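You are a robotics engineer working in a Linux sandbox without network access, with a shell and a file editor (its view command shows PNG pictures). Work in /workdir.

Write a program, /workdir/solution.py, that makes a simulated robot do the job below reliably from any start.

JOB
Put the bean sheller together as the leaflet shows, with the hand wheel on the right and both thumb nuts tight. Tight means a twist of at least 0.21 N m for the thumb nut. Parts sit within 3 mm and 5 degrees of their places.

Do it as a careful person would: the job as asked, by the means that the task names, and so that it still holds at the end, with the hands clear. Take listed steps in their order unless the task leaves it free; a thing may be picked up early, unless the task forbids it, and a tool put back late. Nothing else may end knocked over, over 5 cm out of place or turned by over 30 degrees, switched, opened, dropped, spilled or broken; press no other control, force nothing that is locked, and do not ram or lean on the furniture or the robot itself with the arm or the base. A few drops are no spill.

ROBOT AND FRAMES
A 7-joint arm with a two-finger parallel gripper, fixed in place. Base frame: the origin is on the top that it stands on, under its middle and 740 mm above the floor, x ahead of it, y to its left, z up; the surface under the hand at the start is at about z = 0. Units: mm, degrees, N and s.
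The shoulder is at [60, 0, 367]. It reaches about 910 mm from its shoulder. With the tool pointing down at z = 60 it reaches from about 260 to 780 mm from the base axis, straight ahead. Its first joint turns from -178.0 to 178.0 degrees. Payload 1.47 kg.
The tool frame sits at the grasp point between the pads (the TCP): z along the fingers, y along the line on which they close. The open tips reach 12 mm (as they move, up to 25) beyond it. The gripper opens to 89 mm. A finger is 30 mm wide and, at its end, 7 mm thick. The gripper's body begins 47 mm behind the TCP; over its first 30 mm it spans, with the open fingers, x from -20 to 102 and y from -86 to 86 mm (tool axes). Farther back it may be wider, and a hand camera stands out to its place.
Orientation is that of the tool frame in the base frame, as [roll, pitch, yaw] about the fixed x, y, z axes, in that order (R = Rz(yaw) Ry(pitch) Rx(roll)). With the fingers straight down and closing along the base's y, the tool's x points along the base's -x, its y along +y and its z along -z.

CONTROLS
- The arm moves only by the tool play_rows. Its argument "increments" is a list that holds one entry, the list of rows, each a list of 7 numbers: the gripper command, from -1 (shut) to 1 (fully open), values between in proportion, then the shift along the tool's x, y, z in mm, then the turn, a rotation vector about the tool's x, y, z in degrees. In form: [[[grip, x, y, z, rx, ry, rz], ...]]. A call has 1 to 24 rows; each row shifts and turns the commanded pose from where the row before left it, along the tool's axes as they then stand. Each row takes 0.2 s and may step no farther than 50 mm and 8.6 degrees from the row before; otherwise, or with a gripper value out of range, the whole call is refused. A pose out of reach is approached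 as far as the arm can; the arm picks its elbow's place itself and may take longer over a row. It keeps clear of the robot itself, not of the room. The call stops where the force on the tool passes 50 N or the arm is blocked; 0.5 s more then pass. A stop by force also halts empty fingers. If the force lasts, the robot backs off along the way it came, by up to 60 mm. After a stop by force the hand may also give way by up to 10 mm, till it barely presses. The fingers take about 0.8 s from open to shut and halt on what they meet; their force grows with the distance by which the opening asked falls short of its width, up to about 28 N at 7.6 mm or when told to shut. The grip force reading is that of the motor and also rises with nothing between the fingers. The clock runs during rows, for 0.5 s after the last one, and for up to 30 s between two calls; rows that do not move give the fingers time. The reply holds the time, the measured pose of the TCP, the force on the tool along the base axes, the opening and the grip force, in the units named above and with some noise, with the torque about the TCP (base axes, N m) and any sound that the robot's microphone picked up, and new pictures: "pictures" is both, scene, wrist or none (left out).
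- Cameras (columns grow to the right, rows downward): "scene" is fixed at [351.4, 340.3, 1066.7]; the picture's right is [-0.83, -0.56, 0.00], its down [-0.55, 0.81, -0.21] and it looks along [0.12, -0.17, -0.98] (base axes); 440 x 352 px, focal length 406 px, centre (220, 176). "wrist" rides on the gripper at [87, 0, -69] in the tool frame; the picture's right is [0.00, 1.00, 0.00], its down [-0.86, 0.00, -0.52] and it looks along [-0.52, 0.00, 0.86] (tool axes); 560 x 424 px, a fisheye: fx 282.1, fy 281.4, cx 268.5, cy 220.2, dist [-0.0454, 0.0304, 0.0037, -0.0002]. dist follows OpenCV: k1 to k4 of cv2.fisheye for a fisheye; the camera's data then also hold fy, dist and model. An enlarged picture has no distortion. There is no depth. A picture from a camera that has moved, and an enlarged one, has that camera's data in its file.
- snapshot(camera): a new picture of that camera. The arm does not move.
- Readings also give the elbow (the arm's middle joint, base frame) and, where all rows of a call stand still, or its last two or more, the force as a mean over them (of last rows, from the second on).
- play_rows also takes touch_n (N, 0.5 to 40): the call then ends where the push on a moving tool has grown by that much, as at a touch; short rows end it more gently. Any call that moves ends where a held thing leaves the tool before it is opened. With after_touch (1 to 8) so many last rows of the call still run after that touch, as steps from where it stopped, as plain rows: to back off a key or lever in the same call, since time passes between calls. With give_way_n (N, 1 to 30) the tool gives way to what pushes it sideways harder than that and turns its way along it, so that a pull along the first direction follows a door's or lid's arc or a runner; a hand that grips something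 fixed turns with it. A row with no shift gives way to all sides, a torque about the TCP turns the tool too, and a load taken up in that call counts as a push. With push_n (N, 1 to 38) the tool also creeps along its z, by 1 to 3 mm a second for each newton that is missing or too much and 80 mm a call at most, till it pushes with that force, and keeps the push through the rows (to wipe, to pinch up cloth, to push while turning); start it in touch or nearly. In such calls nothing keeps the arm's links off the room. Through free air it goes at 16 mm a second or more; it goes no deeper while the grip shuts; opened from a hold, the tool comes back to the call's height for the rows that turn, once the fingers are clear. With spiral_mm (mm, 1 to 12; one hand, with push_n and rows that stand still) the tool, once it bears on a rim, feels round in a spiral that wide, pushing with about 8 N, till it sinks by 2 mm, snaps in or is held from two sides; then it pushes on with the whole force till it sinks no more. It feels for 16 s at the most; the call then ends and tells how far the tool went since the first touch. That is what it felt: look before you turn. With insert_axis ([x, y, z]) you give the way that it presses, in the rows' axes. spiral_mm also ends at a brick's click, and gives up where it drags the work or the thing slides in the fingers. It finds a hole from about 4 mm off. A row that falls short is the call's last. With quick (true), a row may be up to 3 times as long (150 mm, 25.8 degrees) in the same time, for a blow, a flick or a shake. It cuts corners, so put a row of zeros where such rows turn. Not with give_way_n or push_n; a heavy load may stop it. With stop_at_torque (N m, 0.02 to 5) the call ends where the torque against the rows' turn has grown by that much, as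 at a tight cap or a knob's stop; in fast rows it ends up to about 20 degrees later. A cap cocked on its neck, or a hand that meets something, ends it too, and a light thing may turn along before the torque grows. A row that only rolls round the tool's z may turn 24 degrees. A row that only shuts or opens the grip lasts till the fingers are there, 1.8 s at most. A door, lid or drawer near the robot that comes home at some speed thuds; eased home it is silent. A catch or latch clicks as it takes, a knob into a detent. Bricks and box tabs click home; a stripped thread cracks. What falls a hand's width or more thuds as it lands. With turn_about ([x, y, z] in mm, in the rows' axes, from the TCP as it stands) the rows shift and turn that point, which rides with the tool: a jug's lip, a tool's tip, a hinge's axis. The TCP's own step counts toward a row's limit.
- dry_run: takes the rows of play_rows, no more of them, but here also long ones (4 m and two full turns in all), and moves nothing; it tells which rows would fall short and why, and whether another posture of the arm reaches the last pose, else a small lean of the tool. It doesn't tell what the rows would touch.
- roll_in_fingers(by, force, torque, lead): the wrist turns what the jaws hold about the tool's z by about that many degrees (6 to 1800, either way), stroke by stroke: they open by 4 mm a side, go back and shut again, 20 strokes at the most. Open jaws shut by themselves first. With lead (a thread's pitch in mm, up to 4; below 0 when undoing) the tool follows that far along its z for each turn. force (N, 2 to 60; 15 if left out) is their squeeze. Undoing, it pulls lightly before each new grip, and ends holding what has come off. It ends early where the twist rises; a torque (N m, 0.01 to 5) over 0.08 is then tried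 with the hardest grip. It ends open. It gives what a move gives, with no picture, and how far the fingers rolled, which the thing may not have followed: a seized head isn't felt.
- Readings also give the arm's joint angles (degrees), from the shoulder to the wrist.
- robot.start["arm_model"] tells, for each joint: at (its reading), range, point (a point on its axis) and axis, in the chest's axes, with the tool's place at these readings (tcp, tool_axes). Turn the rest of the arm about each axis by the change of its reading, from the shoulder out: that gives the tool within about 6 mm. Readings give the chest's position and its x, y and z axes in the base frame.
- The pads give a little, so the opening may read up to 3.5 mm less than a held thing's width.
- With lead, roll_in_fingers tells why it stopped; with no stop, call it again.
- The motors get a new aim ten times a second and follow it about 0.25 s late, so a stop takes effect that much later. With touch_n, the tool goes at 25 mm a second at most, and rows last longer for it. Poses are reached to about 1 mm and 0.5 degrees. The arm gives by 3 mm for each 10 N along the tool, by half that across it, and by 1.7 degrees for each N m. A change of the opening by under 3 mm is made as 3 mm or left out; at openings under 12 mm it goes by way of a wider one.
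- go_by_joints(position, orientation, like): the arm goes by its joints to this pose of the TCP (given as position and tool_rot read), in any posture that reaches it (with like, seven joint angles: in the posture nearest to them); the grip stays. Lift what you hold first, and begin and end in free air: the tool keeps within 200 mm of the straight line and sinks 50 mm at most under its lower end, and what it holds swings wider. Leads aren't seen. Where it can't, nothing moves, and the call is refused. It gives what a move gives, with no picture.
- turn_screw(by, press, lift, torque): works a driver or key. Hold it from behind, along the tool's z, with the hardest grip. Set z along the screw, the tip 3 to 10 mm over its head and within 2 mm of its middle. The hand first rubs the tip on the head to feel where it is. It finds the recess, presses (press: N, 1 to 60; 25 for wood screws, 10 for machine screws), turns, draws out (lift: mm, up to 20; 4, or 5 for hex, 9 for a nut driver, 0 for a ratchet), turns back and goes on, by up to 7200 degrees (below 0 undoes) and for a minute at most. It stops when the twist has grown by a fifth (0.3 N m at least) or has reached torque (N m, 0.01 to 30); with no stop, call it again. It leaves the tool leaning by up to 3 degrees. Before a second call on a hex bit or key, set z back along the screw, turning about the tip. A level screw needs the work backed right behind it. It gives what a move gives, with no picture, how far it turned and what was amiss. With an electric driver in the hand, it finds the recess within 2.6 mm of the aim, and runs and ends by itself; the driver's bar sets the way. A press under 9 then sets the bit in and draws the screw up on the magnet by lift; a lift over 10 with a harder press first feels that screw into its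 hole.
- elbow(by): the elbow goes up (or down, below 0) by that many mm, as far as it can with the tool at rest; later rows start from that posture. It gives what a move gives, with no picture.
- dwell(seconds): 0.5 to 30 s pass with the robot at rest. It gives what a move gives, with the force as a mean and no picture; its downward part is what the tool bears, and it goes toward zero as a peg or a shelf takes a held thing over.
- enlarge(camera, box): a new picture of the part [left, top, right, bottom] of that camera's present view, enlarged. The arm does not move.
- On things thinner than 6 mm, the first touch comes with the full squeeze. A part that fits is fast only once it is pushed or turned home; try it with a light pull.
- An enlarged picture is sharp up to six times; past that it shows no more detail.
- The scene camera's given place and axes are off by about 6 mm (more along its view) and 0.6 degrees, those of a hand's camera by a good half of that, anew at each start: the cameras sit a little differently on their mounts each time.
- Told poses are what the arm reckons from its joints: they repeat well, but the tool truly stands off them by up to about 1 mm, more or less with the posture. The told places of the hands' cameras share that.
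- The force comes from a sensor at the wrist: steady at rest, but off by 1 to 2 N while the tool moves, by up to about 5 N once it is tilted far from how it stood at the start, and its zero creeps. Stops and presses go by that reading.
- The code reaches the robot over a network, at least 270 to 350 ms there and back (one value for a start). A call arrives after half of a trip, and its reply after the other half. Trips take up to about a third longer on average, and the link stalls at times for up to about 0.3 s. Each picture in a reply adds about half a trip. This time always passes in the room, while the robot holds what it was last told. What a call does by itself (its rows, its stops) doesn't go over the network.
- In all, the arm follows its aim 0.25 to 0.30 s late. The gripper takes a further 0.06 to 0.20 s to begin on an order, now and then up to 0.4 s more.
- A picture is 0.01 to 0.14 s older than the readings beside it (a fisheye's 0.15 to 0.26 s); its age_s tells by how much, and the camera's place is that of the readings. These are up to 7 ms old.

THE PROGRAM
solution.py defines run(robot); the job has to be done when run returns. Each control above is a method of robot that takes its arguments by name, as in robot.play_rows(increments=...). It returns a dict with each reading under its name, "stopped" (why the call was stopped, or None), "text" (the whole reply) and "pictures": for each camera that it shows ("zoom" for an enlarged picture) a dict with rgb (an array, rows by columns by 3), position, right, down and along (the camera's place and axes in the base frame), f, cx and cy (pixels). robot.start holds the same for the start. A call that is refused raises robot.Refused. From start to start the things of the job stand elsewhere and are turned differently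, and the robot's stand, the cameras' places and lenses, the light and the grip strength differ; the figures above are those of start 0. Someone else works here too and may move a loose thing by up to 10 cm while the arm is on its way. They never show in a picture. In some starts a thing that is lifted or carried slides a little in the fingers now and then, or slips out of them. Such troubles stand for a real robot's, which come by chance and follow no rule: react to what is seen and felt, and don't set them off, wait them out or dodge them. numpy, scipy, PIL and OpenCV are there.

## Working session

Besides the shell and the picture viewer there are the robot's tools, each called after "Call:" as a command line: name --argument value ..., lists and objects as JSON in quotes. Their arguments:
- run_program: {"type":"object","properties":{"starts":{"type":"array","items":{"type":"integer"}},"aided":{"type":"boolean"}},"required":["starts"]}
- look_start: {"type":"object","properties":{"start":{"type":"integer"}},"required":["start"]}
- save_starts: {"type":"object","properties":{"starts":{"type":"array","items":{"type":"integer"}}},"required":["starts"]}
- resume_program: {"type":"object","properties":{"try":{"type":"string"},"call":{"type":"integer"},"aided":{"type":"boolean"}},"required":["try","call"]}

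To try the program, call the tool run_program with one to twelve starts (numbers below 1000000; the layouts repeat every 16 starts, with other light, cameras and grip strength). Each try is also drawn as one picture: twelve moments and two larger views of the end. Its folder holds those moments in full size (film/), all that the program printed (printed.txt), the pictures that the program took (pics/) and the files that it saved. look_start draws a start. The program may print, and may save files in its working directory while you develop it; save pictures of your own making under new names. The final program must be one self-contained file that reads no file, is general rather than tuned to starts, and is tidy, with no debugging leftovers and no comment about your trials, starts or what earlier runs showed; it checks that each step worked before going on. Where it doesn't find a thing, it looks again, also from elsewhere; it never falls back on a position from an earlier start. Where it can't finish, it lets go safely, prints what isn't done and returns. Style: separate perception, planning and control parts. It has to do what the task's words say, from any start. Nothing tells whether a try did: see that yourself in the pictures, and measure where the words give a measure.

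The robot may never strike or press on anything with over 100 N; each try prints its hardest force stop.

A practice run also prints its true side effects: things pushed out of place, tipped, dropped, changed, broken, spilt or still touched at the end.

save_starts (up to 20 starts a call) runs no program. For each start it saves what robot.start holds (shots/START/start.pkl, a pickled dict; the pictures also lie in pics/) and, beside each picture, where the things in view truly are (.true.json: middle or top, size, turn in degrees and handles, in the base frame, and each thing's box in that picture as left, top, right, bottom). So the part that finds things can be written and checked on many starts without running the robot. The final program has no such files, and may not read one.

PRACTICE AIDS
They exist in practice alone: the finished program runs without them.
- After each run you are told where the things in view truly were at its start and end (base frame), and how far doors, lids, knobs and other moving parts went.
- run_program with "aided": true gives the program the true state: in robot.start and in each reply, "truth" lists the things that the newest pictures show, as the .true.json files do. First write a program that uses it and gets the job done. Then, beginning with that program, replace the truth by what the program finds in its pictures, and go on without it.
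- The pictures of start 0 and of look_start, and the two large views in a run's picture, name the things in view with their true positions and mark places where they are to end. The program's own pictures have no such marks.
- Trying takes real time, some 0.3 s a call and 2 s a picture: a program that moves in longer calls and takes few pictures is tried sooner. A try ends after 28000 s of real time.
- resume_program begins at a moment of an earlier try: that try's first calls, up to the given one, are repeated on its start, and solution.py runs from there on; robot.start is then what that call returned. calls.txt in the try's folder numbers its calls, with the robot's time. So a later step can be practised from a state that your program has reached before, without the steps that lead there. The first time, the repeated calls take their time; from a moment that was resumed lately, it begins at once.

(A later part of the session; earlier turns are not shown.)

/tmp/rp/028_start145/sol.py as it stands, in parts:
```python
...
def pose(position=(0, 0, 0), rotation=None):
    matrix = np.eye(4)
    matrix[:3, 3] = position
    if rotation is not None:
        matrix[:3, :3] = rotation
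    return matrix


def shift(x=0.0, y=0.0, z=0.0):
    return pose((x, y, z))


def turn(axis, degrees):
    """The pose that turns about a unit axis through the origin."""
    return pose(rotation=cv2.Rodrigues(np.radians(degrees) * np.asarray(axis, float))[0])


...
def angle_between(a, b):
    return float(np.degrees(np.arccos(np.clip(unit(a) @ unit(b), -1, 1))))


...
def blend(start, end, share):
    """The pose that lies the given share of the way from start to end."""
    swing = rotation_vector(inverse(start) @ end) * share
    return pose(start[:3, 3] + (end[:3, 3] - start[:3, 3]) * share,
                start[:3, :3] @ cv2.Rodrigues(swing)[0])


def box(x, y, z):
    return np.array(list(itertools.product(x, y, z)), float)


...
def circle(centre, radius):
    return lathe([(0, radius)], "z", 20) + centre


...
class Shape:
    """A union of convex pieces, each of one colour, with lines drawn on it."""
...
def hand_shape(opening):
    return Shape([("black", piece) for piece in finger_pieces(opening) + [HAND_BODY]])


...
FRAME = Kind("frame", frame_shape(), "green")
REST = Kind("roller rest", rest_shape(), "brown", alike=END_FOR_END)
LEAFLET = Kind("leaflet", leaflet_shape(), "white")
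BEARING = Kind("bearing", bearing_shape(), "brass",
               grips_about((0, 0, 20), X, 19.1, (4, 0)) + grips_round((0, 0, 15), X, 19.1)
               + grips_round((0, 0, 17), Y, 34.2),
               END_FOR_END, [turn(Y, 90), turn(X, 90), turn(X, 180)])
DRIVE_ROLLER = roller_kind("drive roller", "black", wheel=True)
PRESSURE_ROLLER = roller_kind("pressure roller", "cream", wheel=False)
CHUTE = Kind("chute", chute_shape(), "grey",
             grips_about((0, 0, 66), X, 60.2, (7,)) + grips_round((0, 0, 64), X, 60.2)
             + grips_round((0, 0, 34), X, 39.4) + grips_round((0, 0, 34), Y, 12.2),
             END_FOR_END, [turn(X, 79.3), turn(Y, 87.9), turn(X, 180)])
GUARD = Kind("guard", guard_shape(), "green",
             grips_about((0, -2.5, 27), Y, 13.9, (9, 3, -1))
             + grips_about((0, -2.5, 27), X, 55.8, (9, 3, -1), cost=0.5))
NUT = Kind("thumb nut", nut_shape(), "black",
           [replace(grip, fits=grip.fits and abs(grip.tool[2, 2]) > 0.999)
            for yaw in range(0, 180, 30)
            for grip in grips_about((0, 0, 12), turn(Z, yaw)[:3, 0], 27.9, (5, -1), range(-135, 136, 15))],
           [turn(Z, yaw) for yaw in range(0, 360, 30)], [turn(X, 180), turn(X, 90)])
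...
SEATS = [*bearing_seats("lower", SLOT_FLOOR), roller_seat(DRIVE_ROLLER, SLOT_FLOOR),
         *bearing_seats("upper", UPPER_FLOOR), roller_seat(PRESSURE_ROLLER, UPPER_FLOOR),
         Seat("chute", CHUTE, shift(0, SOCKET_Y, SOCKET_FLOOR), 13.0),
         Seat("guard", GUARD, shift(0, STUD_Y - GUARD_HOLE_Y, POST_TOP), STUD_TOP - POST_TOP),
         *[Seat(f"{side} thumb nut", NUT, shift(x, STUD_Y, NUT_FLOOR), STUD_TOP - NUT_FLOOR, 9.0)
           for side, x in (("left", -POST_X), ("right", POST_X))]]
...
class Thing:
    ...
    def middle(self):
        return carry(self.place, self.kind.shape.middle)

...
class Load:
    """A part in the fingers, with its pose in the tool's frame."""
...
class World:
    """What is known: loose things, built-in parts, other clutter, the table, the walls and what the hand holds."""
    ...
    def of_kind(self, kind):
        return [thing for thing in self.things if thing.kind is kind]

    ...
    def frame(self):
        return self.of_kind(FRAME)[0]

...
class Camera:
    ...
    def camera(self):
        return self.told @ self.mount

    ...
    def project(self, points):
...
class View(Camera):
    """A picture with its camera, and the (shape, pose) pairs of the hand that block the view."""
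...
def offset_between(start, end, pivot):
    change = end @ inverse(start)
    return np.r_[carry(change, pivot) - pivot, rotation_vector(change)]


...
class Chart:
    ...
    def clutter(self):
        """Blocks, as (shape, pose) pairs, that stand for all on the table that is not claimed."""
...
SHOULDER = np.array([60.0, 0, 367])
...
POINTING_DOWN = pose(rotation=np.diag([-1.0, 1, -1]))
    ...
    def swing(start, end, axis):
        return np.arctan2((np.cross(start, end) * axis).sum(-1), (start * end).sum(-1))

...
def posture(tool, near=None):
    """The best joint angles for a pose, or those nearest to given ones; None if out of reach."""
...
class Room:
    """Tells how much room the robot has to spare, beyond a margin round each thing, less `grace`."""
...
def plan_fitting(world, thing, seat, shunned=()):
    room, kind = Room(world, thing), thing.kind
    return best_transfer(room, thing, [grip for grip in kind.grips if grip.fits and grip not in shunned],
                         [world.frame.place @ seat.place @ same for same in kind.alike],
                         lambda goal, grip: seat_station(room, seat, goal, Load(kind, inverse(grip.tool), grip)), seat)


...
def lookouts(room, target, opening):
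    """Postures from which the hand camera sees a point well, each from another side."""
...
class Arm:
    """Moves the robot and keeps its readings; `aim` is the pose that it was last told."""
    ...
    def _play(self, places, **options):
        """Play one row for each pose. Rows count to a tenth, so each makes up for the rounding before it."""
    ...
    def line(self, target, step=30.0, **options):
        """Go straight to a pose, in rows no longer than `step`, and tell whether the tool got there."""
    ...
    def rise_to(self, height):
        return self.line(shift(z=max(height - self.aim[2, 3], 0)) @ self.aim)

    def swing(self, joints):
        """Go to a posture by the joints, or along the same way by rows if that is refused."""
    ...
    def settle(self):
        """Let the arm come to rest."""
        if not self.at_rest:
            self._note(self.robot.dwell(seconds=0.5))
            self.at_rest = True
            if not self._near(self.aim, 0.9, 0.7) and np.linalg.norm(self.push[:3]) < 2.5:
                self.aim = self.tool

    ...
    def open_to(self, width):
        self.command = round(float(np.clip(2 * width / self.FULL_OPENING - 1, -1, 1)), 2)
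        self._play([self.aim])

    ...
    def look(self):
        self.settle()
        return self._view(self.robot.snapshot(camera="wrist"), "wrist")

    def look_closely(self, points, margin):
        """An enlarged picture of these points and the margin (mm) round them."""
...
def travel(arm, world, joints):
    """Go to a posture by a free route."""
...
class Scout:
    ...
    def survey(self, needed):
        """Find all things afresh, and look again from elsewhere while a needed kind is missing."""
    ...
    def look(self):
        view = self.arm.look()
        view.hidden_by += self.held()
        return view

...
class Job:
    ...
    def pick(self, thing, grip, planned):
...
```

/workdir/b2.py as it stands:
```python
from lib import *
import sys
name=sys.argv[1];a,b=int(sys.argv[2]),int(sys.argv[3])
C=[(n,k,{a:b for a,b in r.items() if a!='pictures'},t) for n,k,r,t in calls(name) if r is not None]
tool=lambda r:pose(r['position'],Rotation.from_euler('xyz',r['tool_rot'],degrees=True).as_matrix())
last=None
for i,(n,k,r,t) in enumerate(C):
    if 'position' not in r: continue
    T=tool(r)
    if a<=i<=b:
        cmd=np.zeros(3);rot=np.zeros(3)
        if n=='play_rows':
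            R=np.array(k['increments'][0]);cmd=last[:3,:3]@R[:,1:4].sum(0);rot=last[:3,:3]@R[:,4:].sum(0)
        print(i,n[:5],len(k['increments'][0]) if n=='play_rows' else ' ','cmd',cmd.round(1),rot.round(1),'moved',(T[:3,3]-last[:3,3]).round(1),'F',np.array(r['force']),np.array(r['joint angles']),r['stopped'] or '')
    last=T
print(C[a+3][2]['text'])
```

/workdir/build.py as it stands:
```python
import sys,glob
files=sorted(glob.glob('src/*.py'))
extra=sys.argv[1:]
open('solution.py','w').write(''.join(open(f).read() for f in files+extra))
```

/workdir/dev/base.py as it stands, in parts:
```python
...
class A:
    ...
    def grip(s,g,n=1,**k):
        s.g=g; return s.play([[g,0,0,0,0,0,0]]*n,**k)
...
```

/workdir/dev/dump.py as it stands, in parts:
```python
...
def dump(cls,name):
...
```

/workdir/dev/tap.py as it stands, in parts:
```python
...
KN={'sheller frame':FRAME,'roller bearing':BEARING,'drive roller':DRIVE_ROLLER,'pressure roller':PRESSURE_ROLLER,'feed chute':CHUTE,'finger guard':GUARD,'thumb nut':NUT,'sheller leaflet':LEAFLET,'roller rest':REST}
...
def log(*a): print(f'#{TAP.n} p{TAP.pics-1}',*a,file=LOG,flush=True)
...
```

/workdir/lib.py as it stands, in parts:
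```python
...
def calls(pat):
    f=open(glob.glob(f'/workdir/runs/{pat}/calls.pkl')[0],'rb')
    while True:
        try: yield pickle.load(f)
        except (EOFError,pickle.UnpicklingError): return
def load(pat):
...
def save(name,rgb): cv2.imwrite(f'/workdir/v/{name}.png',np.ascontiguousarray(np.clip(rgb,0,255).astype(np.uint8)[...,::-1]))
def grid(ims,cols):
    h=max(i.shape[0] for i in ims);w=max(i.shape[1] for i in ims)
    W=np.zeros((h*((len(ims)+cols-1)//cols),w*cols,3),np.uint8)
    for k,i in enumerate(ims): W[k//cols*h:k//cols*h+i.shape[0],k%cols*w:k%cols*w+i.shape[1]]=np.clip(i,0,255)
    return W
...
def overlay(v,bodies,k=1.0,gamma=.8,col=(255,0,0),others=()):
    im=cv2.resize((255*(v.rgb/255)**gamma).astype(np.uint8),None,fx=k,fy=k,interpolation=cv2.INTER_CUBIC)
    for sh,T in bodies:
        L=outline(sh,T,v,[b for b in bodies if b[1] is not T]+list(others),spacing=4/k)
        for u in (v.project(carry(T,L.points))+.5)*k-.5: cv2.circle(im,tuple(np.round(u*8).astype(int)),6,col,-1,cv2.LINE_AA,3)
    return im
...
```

```bash
cd /workdir; cat > st.py <<'EOF'
from lib import *
KINDS={k.name:k for k in (FRAME,REST,LEAFLET,BEARING,DRIVE_ROLLER,PRESSURE_ROLLER,CHUTE,GUARD,NUT)}
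def states(run): return pickle.load(open(f'/workdir/states/{run}.pkl','rb'))
def world_of(s):
    w=World();w.things=[Thing(KINDS[n],p) for n,p in s['things']];w.built={SEATS[i]:p for i,p in s['built']}
    w.clutter=[(Shape([('grey',box(*zip(a,b)))]),np.eye(4)) for a,b in s['clutter']];w.table_edges=s['edges'];w.walls=s['walls']
    if s['load']: k=KINDS[s['load'][0]];w.load=Load(k,s['load'][1],k.grips[min(s['load'][2],len(k.grips)-1)])
    return w
def view(p,mount): return View(p,mount,[(hand_shape(round(p['opening'])),p['tool'])])
def six(a,b,axes=np.eye(3),pivot=None):
    d=offset_between(a,b,a[:3,3] if pivot is None else pivot);return np.r_[d[:3]@axes,np.degrees(d[3:]@axes)].round(1)
def fitim(im,w=500,h=400):
    k=min(w/im.shape[1],h/im.shape[0]);return cv2.resize(im,None,fx=k,fy=k,interpolation=cv2.INTER_AREA)
def text(im,t): cv2.putText(im,t,(5,18),0,.5,(255,0,0),2);return im
EOF
cat > v1.py <<'EOF'
from st import *
ims=[]
for run,kind in (('028_start148',CHUTE),('028_start152',CHUTE),('028_start151',CHUTE),('028_start145',CHUTE)):
    S=load(run);n=0
    for name,arg,b,a,r in states(run):
        if name in('measure_load',) and b['load'] and b['load'][0]==kind.name and n<3:
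            p=S[b['pics']];v=view(p,b['mount']);n+=1
            ims.append(text(fitim(overlay(v,[(kind.shape,p['tool']@(b['load'][1]))]),400,330),f"{run[-3:]} p{b['pics']} "+str(six(b['load'][1],a['load'][1]))))
save('pv',grid(ims,3))
EOF
python3 v1.py
```

```text
(no output)
```

View /workdir/v/pv.png

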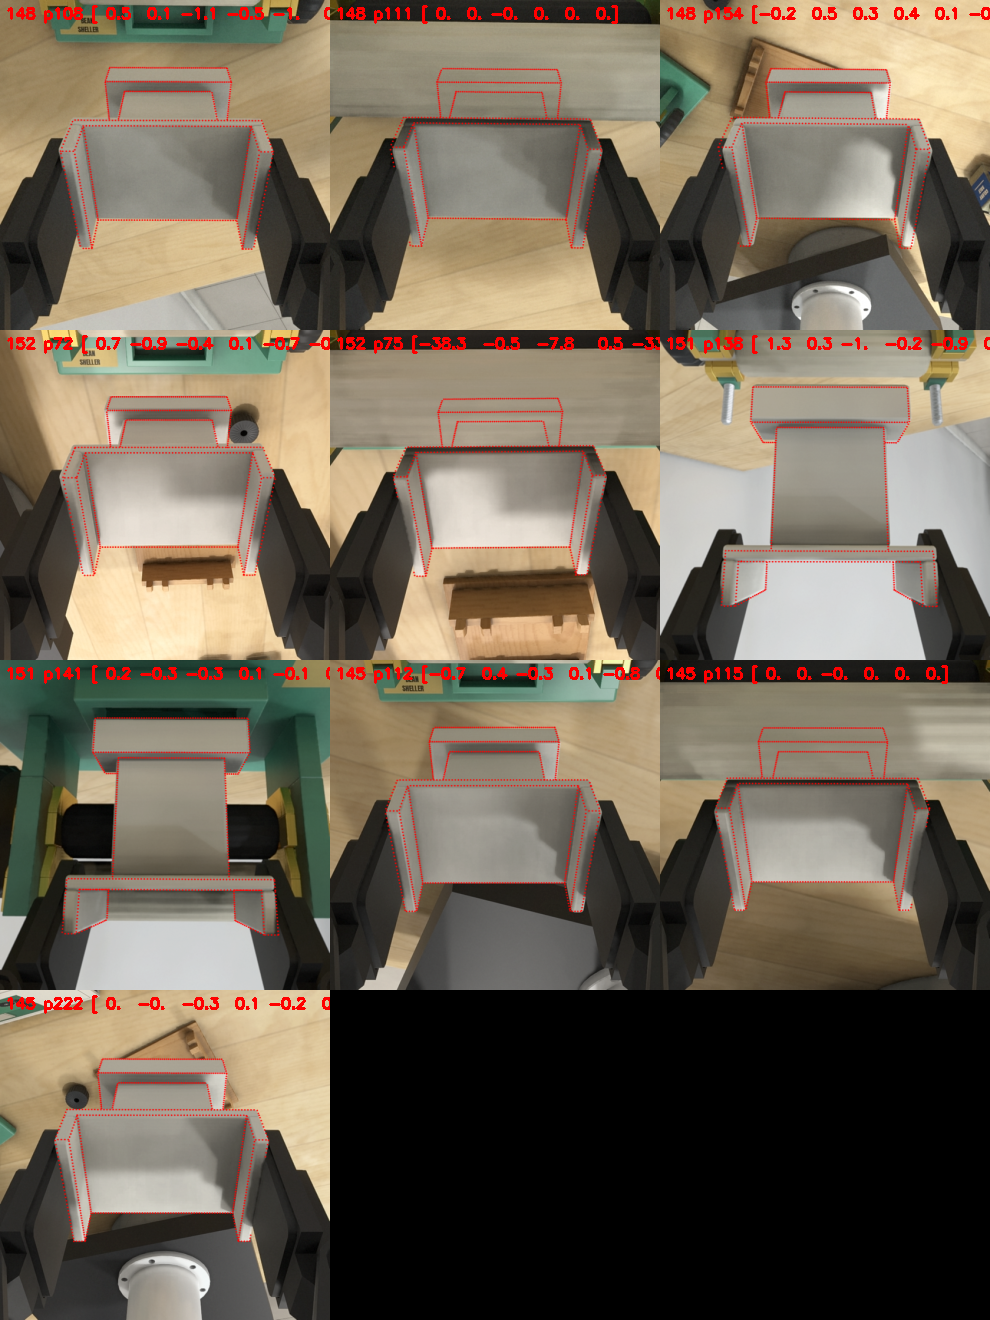

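```bash
cd /workdir; cat > v2.py <<'EOF'
from st import *
ims=[]
run='028_start154';S=load(run)
for name,arg,b,a,r in states(run):
    if 92<=b['pics']<=100 and name!='bring' and name!='survey':
        p=S[b['pics']];v=view(p,b['mount'])
        if name=='measure':
            k=KINDS[b['things'][arg][0]]
            if k is FRAME: continue
            ims+=[text(fitim(overlay(v,[(k.shape,s['things'][arg][1])]),400,330),f"p{b['pics']} {name}") for s in (b,a)]
            print(b['things'][arg][1],a['things'][arg][1],[t for t in p['truth'] if t['name']=='roller bearing'])
        elif name=='inspect':
            if r is not None: ims.append(text(fitim(overlay(v,[(BEARING.shape,r)]),400,330),f"p{b['pics']} {name}"))
        else: ims+=[text(fitim(overlay(v,[(BEARING.shape,p['tool']@s['load'][1])]),400,330),f"p{b['pics']} {name}") for s in (b,a)]
save('pv',grid(ims,3))
EOF
python3 v2.py
```

```text
[[  1.    -0.     0.07 609.75]
 [  0.07   0.    -1.   220.23]
 [  0.     1.     0.    17.01]
 [  0.     0.     0.     1.  ]] [[  0.99  -0.     0.14 609.15]
 [  0.14   0.    -0.99 211.81]
 [  0.     1.     0.    16.99]
 [  0.     0.     0.     1.  ]] [{'name': 'roller bearing', 'centre': [439.0, 174.0, 58.0], 'size': [19.0, 34.0, 28.0], 'yaw': 36.0, 'tilt': 0, 'foot_top_z': [44.0, 72.0]}, {'name': 'roller bearing', 'centre': [342.0, 103.0, 58.0], 'size': [19.0, 34.0, 28.0], 'yaw': -144.0, 'tilt': 0, 'foot_top_z': [44.0, 72.0]}, {'name': 'roller bearing', 'centre': [610.0, 202.0, 16.0], 'size': [19.0, 34.0, 28.0], 'yaw': -173.0, 'tilt': 67, 'foot_top_z': [-5.0, 38.0]}, {'name': 'roller bearing', 'centre': [750.0, 330.0, 16.0], 'size': [19.0, 34.0, 28.0], 'yaw': 117.0, 'tilt': 67, 'foot_top_z': [-5.0, 38.0]}]
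```

View /workdir/v/pv.png

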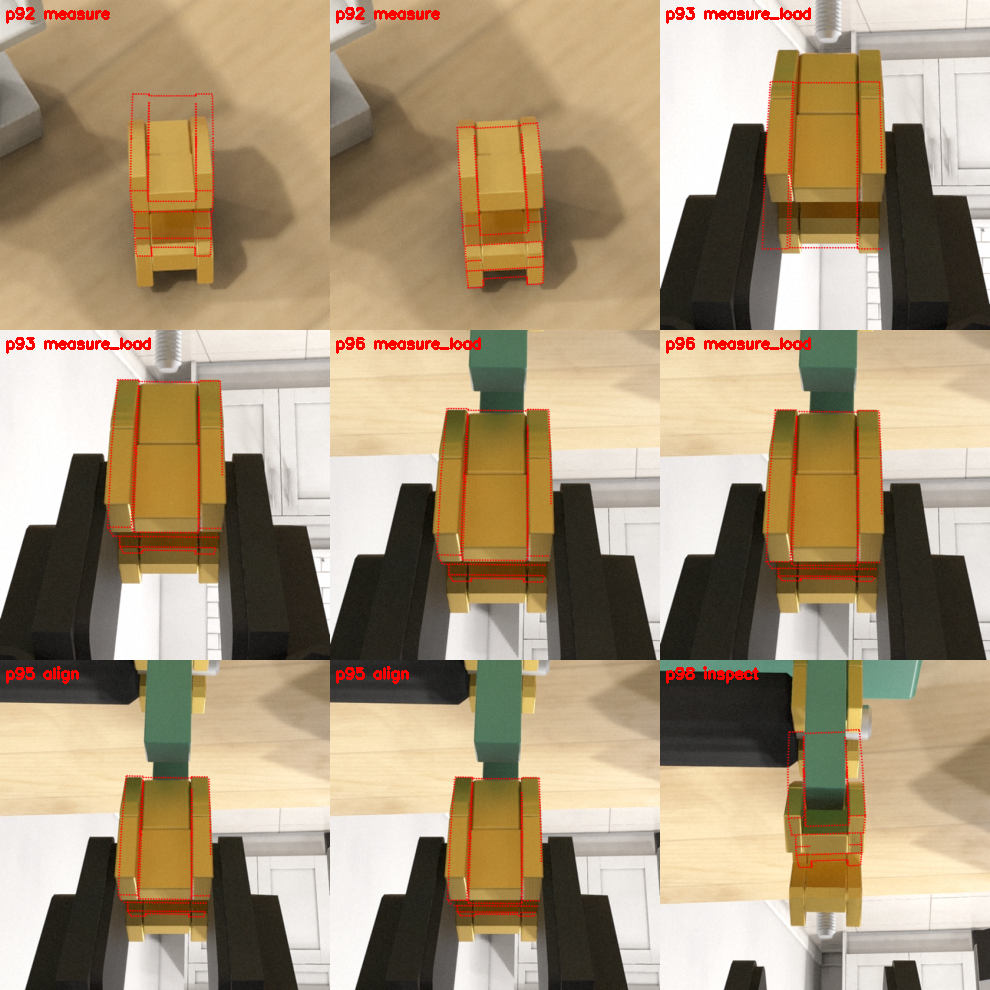

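```bash
cd /workdir; cat > dev/e8.py <<'EOF'


def run(robot):
    np.set_printoptions(suppress=True,precision=2,linewidth=200)
    arm=Arm(robot);rng=np.random.default_rng(1)
    arm.rise_to(330)
    for az,rad,yaw,lean in ((10,350,60,0),(-20,470,-100,10),(0,400,170,0)):
        T=pose(SHOULDER*X)@turn(Z,az)@shift(rad,0,260)@turn(Z,yaw)@POINTING_DOWN@turn(Y,lean)
        arm.swing(posture(T));side=T[:3,1];other=np.cross(side,Z)
        for gain,both,rows in ((.7,1,1),(.7,0,1),(1,0,1),(.5,1,3),(.7,1,1),(.7,0,1),(1,0,1),(.5,1,3)):
            arm.line(pose(rng.uniform(-1,1,3)*(1,1,0)+(0,0,12))@T);arm.settle();out=[]
            for i in range(7):
                e=(T@shift(z=25))[:3,3]-(arm.tool@shift(z=25))[:3,3]
                c=side*(e@side)*gain+other*(e@other)*gain*both-2*Z
                goal=pose(c)@arm.aim
                arm._play([blend(arm.aim,goal,(j+1)/rows) for j in range(rows)])
                e=(T@shift(z=25))[:3,3]-(arm.tool@shift(z=25))[:3,3];out.append((e@side,e@other))
            out=np.array(out);print(gain,both,rows,'x',out[:,0].round(1),'y',out[:,1].round(1))
EOF
python3 build.py dev/e8.py
```

```text
(no output)
```

Call:
run_program --starts '[0]'

```text
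start 0: the program ran to its end; ended at 272 s after 220 calls; force stops 0; side effects: none; picture: runs/029_start0/film.png
truly, at the start (base frame, mm): sheller frame middle [533.0, 58.0, 63.0], turned -47.0 degrees; roller bearing middle [695.0, 324.0, 14.0], turned 43.0 degrees; roller bearing middle [589.0, 334.0, 14.0], turned -30.0 degrees; roller bearing middle [429.0, 160.0, 14.0], turned 96.0 degrees; roller bearing middle [665.0, 284.0, 14.0], turned 123.0 degrees; drive roller middle [317.0, -58.0, 36.0], turned -162.0 degrees; pressure roller middle [347.0, -124.0, 36.0], turned -162.0 degrees; feed chute middle [572.0, 457.0, 37.0], turned 125.0 degrees; finger guard middle [822.0, 234.0, 18.0], turned -138.0 degrees; thumb nut middle [524.0, -281.0, 9.0], turned -11.0 degrees; thumb nut middle [483.0, -226.0, 9.0], turned -27.0 degrees; roller rest middle [335.0, -89.0, 20.0], turned -162.0 degrees; onion powder jar middle [175.0, -354.0, 41.0], turned -128.0 degrees; celery salt jar middle [119.0, -297.0, 41.0], turned -138.0 degrees; bouillon jar middle [120.0, -409.0, 41.0], turned -133.0 degrees; allspice jar middle [64.0, -352.0, 41.0], turned -137.0 degrees
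truly, at the end (base frame, mm): sheller frame middle [533.0, 58.0, 63.0], turned -47.0 degrees; roller bearing middle [695.0, 324.0, 14.0], turned 43.0 degrees; roller bearing middle [589.0, 334.0, 14.0], turned -30.0 degrees; roller bearing middle [429.0, 160.0, 14.0], turned 96.0 degrees; roller bearing middle [665.0, 284.0, 14.0], turned 123.0 degrees; drive roller middle [317.0, -58.0, 36.0], turned -162.0 degrees; pressure roller middle [347.0, -124.0, 36.0], turned -162.0 degrees; feed chute middle [572.0, 457.0, 37.0], turned 125.0 degrees; finger guard middle [822.0, 234.0, 18.0], turned -138.0 degrees; thumb nut middle [524.0, -281.0, 9.0], turned -11.0 degrees; thumb nut middle [483.0, -226.0, 9.0], turned -27.0 degrees; roller rest middle [335.0, -89.0, 20.0], turned -162.0 degrees; sheller leaflet middle [703.0, -79.0, 133.0], turned -133.0 degrees
0.7 1 1 x [-0.2 -0.3  0.7 -0.3 -0.3 -0.3  0.6] y [-0.4 -0.4  0.2 -0.8  1.2 -0.8  0.3]
0.7 0 1 x [ 0.4 -0.2  0.7 -0.  -0.  -0.4 -0.1] y [ 0.6 -0.1  0.6 -0.2  0.1 -0.1  0.1]
1 0 1 x [ 0.3 -0.7  0.   0.2  0.  -0.1 -0. ] y [ 0.2 -0.3  0.2  0.4  0.5  0.4  0.4]
0.5 1 3 x [-0.3 -0.1 -0.5  0.1  0.2 -0.4 -0.3] y [ 0.5 -0.4  0.5 -0.1 -0.   0.1 -0.1]
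0.7 1 1 x [-0.1 -0.4  0.6 -0.8 -0.4  0.  -0.1] y [-0.2 -0.4  0.3  0.5 -0.  -0.1 -0.2]
0.7 0 1 x [-0.6  0.3  0.2 -0.6  0.2  0.2 -0.5] y [0.4 1.1 1.1 0.3 1.3 1.  0.5]
1 0 1 x [ 0.2 -0.  -0.1  0.2 -0.  -0.1 -0. ] y [1.3 1.2 1.1 1.3 1.3 1.3 1.3]
0.5 1 3 x [ 0.1 -0.4  0.2 -0.7  0.3  0.7  0.5] y [ 0.7 -0.1  0.6 -0.3  0.9 -0.3 -0.5]
0.7 1 1 x [ 0.1 -0.7  0.1 -0.2 -0.2  0.8 -0.5] y [ 0.9 -0.6 -0.1 -0.1 -0.3  0.3 -0.1]
0.7 0 1 x [ 0.6 -1.1  0.4  0.1  0.2 -0.4 -0.1] y [-0.9 -0.2 -1.2 -0.8 -1.1  0.1  0. ]
1 0 1 x [-0.2  0.6 -0.1 -0.1 -0.1 -0.1 -0. ] y [-0.5 -0.8 -0.7 -0.4 -0.4 -0.6 -0.5]
0.5 1 3 x [-0.3  0.1 -0.5 -0.3  0.2  0.1  0.2] y [ 0.6 -0.6  0.4  0.3 -0.2  0.2  0.1]
0.7 1 1 x [ 0.5 -0.5  0.2  0.5  0.2 -0.7  0.3] y [ 0.4 -0.3  0.5 -0.5  0.4 -0.1  0.4]
0.7 0 1 x [ 0.9 -0.7  0.2 -0.6 -0.1  0.7 -0.3] y [-0.4  0.2  0.8  0.1  0.2  0.7  0.3]
1 0 1 x [ 0.3 -0.5 -0.3  0.   0.6 -0.2 -0.2] y [-0.5  0.7 -0.9 -0.5 -0.1  0.1 -0.1]
0.5 1 3 x [ 0.2  0.2 -0.5  0.  -0.5 -0.2 -0.6] y [-0.1 -0.3  0.9 -0.2  0.  -0.1 -0.2]
0.7 1 1 x [ 0.2  0.2 -0.7  0.4  0.3  0.3  0.4] y [-0.6 -0.3  0.5 -0.3 -0.3  0.1  0.3]
0.7 0 1 x [-0.1 -0.2 -0.2 -0.4 -0.3  1.2 -0.2] y [0.7 0.8 0.6 0.6 0.6 0.9 0.7]
1 0 1 x [ 0.4  0.3 -0.2 -0.4 -0.3  0.3 -0.1] y [-0.4 -0.6 -0.8 -0.6 -0.4 -1.1 -0.4]
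0.5 1 3 x [ 0.2  0.6  0.6 -0.3  0.4  0.5 -0.2] y [ 0.4 -0.1 -0.1  0.6 -0.2 -0.3  0.4]
0.7 1 1 x [ 0.3 -0.5  0.2  0.  -0.1  0.1  0. ] y [-0.1  0.6 -0.1 -0.1 -0.   0.2  0. ]
0.7 0 1 x [ 0.   0.2 -0.5  0.3  0.1 -0.1  0.2] y [ 0.7  0.6 -0.2 -0.1 -0.1  0.5  0.2]
1 0 1 x [ 0.   0.3  0.3  0.1 -0.7  0.3  0.2] y [-0.7 -0.7 -0.7 -1.  -0.  -0.8 -0.8]
0.5 1 3 x [-0.3 -0.7 -0.3  0.9 -0.2 -0.   0.3] y [ 1.  -0.3  0.2 -0.4  0.6  0.7 -0.3]
```

```bash
cd /workdir; python3 b2.py 028_start148 353 361 | head -9 | cut -c1-330; python3 b2.py 028_start148 514 522 | head -9 | cut -c1-330; grep -h "TROUBLE" runs/028_start*/log.txt | grep -vE "in (bring|take_stock|find|align)" | sed 's/^#[0-9]* p[0-9]* *//' | sort | uniq -c; cat > q2.py <<'EOF'
from st import *
import os
for d in sorted(glob.glob('runs/028_start*')):
    known={};out=[];n=-1;lastpos=None
    for name,k,r,tag in calls(os.path.basename(d)):
        if r is None: continue
        n+=1
        if 'position' in r: lastpos=r['position']
        if not r.get('pictures'): continue
        for t in r.get('truth') or []:
            if t['name'] in('sheller frame','roller rest','finger guard','feed chute','drive roller','pressure roller','sheller leaflet'):
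                c=np.array(t['centre']);o=known.get(t['name'])
                if o is not None and np.linalg.norm(c-o)>4 and c[2]<45+100*('frame' in t['name'] or 'leaf' in t['name']) and o[2]<45+100*('frame' in t['name'] or 'leaf' in t['name']): out.append(f"{t['name']} #{n} {tag} {(c-o).round()}")
                known[t['name']]=c
    print(d[-3:],out)
EOF
python3 q2.py
```

```text
353 go_by   cmd [0. 0. 0.] [0. 0. 0.] moved [-190.4  -21.5   16.3] F [0.3 0.  0.1] [  7.3 -42.5   2.1 178.2   1.1  45.7 156.3] 
354 play_ 1 cmd [0. 0. 0.] [0. 0. 0.] moved [0.3 0.1 0. ] F [0.  0.  0.2] [  7.3 -42.4   2.1 178.1   1.1  45.7 156.2] 
355 dwell   cmd [0. 0. 0.] [0. 0. 0.] moved [0.  0.  0.1] F [0.2 0.  0.1] [  7.3 -42.4   2.1 178.1   1.1  45.7 156.2] 
357 play_ 1 cmd [0.4 0.6 0.2] [ 0.1 -0.1 -0. ] moved [0. 0. 0.] F [0.2 0.  0. ] [  7.3 -42.4   2.1 178.1   1.1  45.7 156.2] 
358 play_ 5 cmd [ -2.   -1.2 -93.4] [0. 0. 0.] moved [ -1.3  -0.7 -92.5] F [ 0.8 -0.3  2.7] [  4.8  -7.7   4.3 180.2   0.8   8.9 156.4] 
359 play_ 5 cmd [ -1.   -0.5 -45. ] [0. 0. 0.] moved [ 0.3 -0.1 -0.1] F [ 0.8 -0.4  2. ] [  4.6  -7.7   4.5 180.2   0.9   8.7 156.2] stopped in row 1: the force on the tool changed by as much as was asked; the commanded pose now lies on the row's line, as far along as the tool got
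360 play_ 4 cmd [ 1.9  1.  92.9] [0. 0. 0.] moved [ 0.5  0.9 92.3] F [ 0.2 -0.1  0.1] [  6.  -42.4   4.1 178.2   3.   45.5 155. ] 
361 play_ 1 cmd [0. 0. 0.] [0. 0. 0.] moved [ 0.5  0.5 -0.2] F [0.1 0.  0.1] [  6.  -42.1   4.1 178.    3.1  45.4 155.1] 
2.15 times; it has an f, cx and cy of its own
514 go_by   cmd [0. 0. 0.] [0. 0. 0.] moved [ 68.3 -65.9  21.1] F [-0.1  0.   0. ] [  -0.3   29.9    3.3  100.7   -2.2   49.5 -139.9] 
515 play_ 1 cmd [0. 0. 0.] [0. 0. 0.] moved [-0.2  0.  -0.2] F [-0.1  0.1  0.1] [  -0.3   29.9    3.3  100.8   -2.2   49.4 -139.9] 
516 dwell   cmd [0. 0. 0.] [0. 0. 0.] moved [0. 0. 0.] F [0.1 0.1 0. ] [  -0.3   29.9    3.3  100.8   -2.2   49.4 -139.9] 
518 play_ 1 cmd [-0.2  0.  -0.1] [ 0.  -0.   0.1] moved [0. 0. 0.] F [0.1 0.1 0. ] [  -0.3   29.9    3.3  100.8   -2.2   49.4 -139.9] 
519 play_ 5 cmd [ -0.2   0.2 -93.3] [0. 0. 0.] moved [  0.3   0.1 -94.1] F [ 0.1  0.1 -0.1] [   0.9   40.1    1.9  101.5   -1.9   38.4 -140.1] 
520 play_ 5 cmd [ -0.1   0.  -45. ] [0. 0. 0.] moved [ -0.6   0.1 -39. ] F [-1.  -0.2  1.1] [   0.6   45.1    2.2  100.6   -2.4   34.5 -139.8] stopped in row 5: the force on the tool changed by as much as was asked; the commanded pose now lies on the row's line, as far along as the tool got
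521 play_ 5 cmd [  0.3  -0.5 132.7] [0. 0. 0.] moved [ -0.5  -0.9 132.3] F [ 0.   0.  -0.1] [  -0.9   29.8    3.9  101.    -2.5   49.3 -139.7] 
522 play_ 1 cmd [0. 0. 0.] [0. 0. 0.] moved [ 0.4  0.1 -0.1] F [0.1 0.  0. ] [  -0.8   29.9    3.9  100.9   -2.5   49.3 -139.7] 
7.24 times; it has an f, cx and cy of its own
     10 TROUBLE in measure_load the chute has moved in the fingers
      1 TROUBLE in pick the arm has no free way
      4 TROUBLE in pick the bearing slipped out of the fingers
      1 TROUBLE in pick the chute slipped out of the fingers
      1 TROUBLE in pick the drive roller slipped out of the fingers
      4 TROUBLE in pick the fingers missed the bearing
      1 TROUBLE in pick the fingers missed the chute
      1 TROUBLE in pick the hand met something on its way to the bearing
      1 TROUBLE in pick the hand met something on its way to the drive roller
      1 TROUBLE in set_down the arm did not get where it was sent
      2 TROUBLE in survey the arm did not get where it was sent
      1 TROUBLE in survey the chute slipped out of the fingers
145 ['sheller leaflet #832 find [ 8. -1.  0.]', 'sheller leaflet #1254 measure_load [22. -4.  1.]']
148 ['drive roller #365 look [80. 40. -1.]']
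149 []
150 ['sheller frame #440 align [-3.  3.  0.]', 'sheller frame #462 align [4. 0. 2.]', 'sheller frame #490 look [-7.  2. -2.]']
151 ['feed chute #825 look [-110.   -4.  -19.]']
152 []
154 []
155 ['feed chute #602 look [-89. -39. -19.]']
158 []
159 ['drive roller #492 look [19.  5.  0.]']
```

```bash
cd /workdir; cat > v3.py <<'EOF'
from st import *
ims=[]
for run in ('028_start149','028_start152','028_start155','028_start154','028_start150','028_start159'):
    S=load(run);st=states(run)
    name,arg,b,a,r=[x for x in st if x[0] in('bring',)][-1]
    w=world_of(b);seat=SEATS[arg]
    print(run,seat.name,[(t.middle.round(),round(angle_between(t.place[:3,2],Z))) for t in w.of_kind(seat.kind)],'frame',w.frame.middle.round())
    if not w.of_kind(seat.kind): continue
    t=w.of_kind(seat.kind)[0]
    best=None
    for i,p in enumerate(S[:b['pics']]):
        if p['tag']=='find':
            v=view(p,b['mount']);u=v.project(t.middle)
            if np.linalg.norm(u-v.size/2)<v.size.min()/4: best=i
    for i in (best,):
        v=view(S[i],b['mount']);ims.append(text(fitim(overlay(v,[t.body]),400,400),f'{run[-3:]} p{i}'))
    i=min((i for i,p in enumerate(S[:b['pics']]) if p['tag']=='look' and i>b['pics']-40),key=lambda i:np.linalg.norm(view(S[i],b['mount']).project(t.middle)-(268,150)))
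    v=view(S[i],b['mount']);u=v.project(t.middle).astype(int);im=overlay(v,[t.body],k=2);u=np.clip(2*u,200,None)
    ims.append(text(fitim(im[u[1]-200:u[1]+200,u[0]-200:u[0]+200].copy(),400,400),f'p{i}'))
save('pv',grid(ims,4))
EOF
python3 v3.py
```

```text
028_start149 right upper bearing [(array([360., 139.,   9.]), 90)] frame [290.   5.  62.]
028_start152 chute [(array([428., 193.,  17.]), 79)] frame [285. 220.  63.]
028_start155 chute [(array([385.,  85.,  18.]), 79)] frame [ 315. -117.   62.]
028_start154 left upper bearing [(array([749., 331.,  17.]), 90)] frame [398. 131.  62.]
028_start150 right lower bearing [(array([199., 138.,  14.]), 0), (array([359., 304.,  14.]), 0)] frame [ 287. -132.   62.]
028_start159 drive roller [(array([338., 185.,  49.]), 0)] frame [351. 174.  62.]
```

View /workdir/v/pv.png

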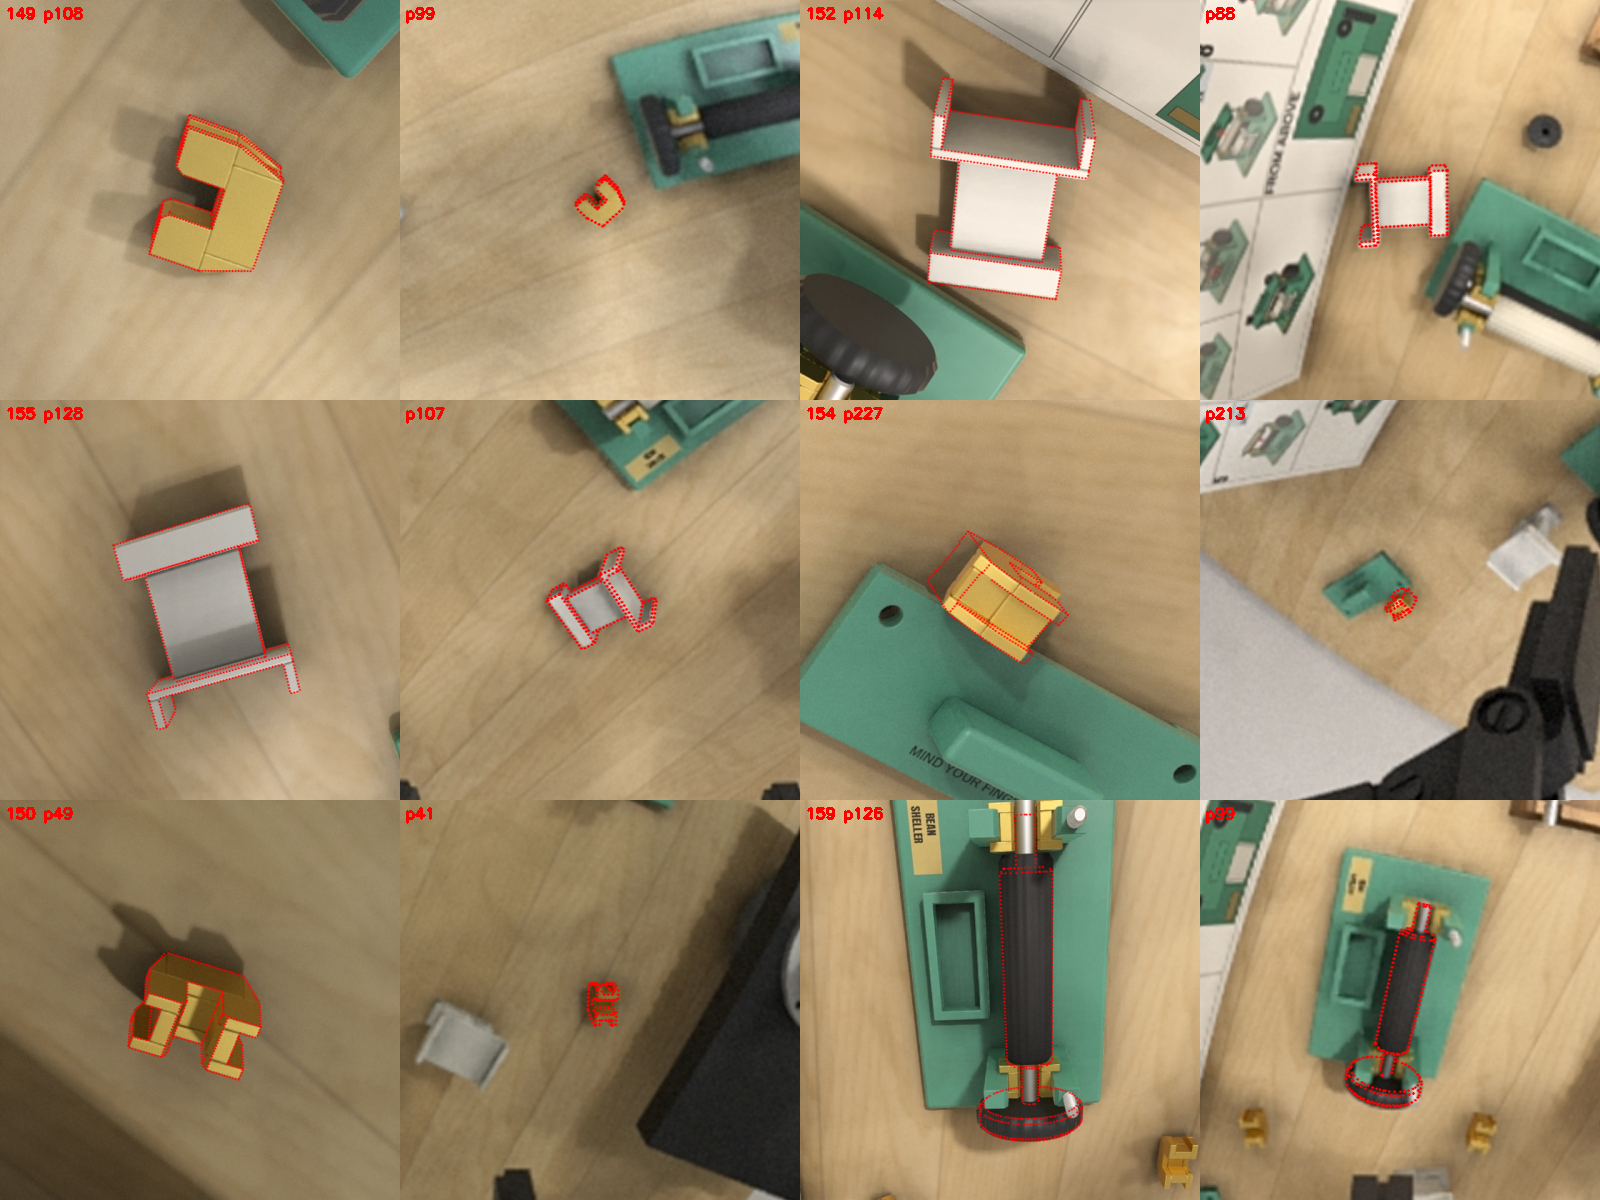

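```bash
cd /workdir; cat > dev/dropset.py <<'EOF'

def _run(robot):
    job=Job(robot);arm,world,scout=job.arm,job.world,job.scout
    scout.survey(BEARING);out=[]
    rng=np.random.default_rng(int(abs(robot.start['position'][0]*10)+abs(world.frame.place[0,3]*10)))
    fixed=[t for t in world.things if t.kind in(FRAME,LEAFLET,REST)]
    todo=[t for k in (NUT,BEARING,CHUTE,PRESSURE_ROLLER,DRIVE_ROLLER,GUARD) for t in world.of_kind(k)]
    fallen=[]
    for thing in todo:
        seat=rng.choice([s for s in SEATS if s.kind is thing.kind])
        try:
            plan=plan_fitting(world,thing,seat)
            if not plan: continue
            job.pick(thing,plan.grip,plan.pick)
            if rng.random()<.6:
                travel(arm,world,plan.put.joints)
                arm.line(shift(*rng.uniform(-1,1,2)*rng.choice([3,25,60]))@arm.aim)
            arm.line(arm.aim@turn(Y,rng.uniform(-8,8)))
            arm.open_to(world.load.grip.width+8);world.load=None
        except Trouble as e:
            log('skip',e);world.load=None
            if thing in world.things: world.things.remove(thing)
        arm.rise_to(arm.aim[2,3]+170)
        arm.look()
        known=[t.middle for t in world.things if t.kind is thing.kind]+fallen
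        new=[t for t in TAP.truth if KN.get(t['name']) is thing.kind and all(np.linalg.norm(k-t['centre'])>6 for k in known)]
        if not new: log('lost',thing.kind.name);continue
        t=new[0];c=np.array(t['centre']);fallen.append(c);r=thing.kind.shape.radius
        world.clutter.append((Shape([('grey',box(*[(a-r*.75,a+r*.75) for a in c]))]),np.eye(4)))
        pics=[]
        for joints in lookouts(Room(world),c,arm.opening)[:4]:
            with suppress(Trouble):
                travel(arm,world,joints);arm.look_closely(circle(c+rng.uniform(-6,6,3),r),22);pics.append(TAP.pics-1)
        log('drop',t,pics)
        out.append(dict(kind=thing.kind.name,truth=t,pics=pics,things=[(x.kind.name,x.place) for x in world.things],mount=arm.camera.mount,table=scout.palette.table,edges=world.table_edges))
        pickle.dump(out,open('drops.pkl','wb'))
EOF
python3 build.py dev/tap.py dev/dropset.py
```

```text
(no output)
```

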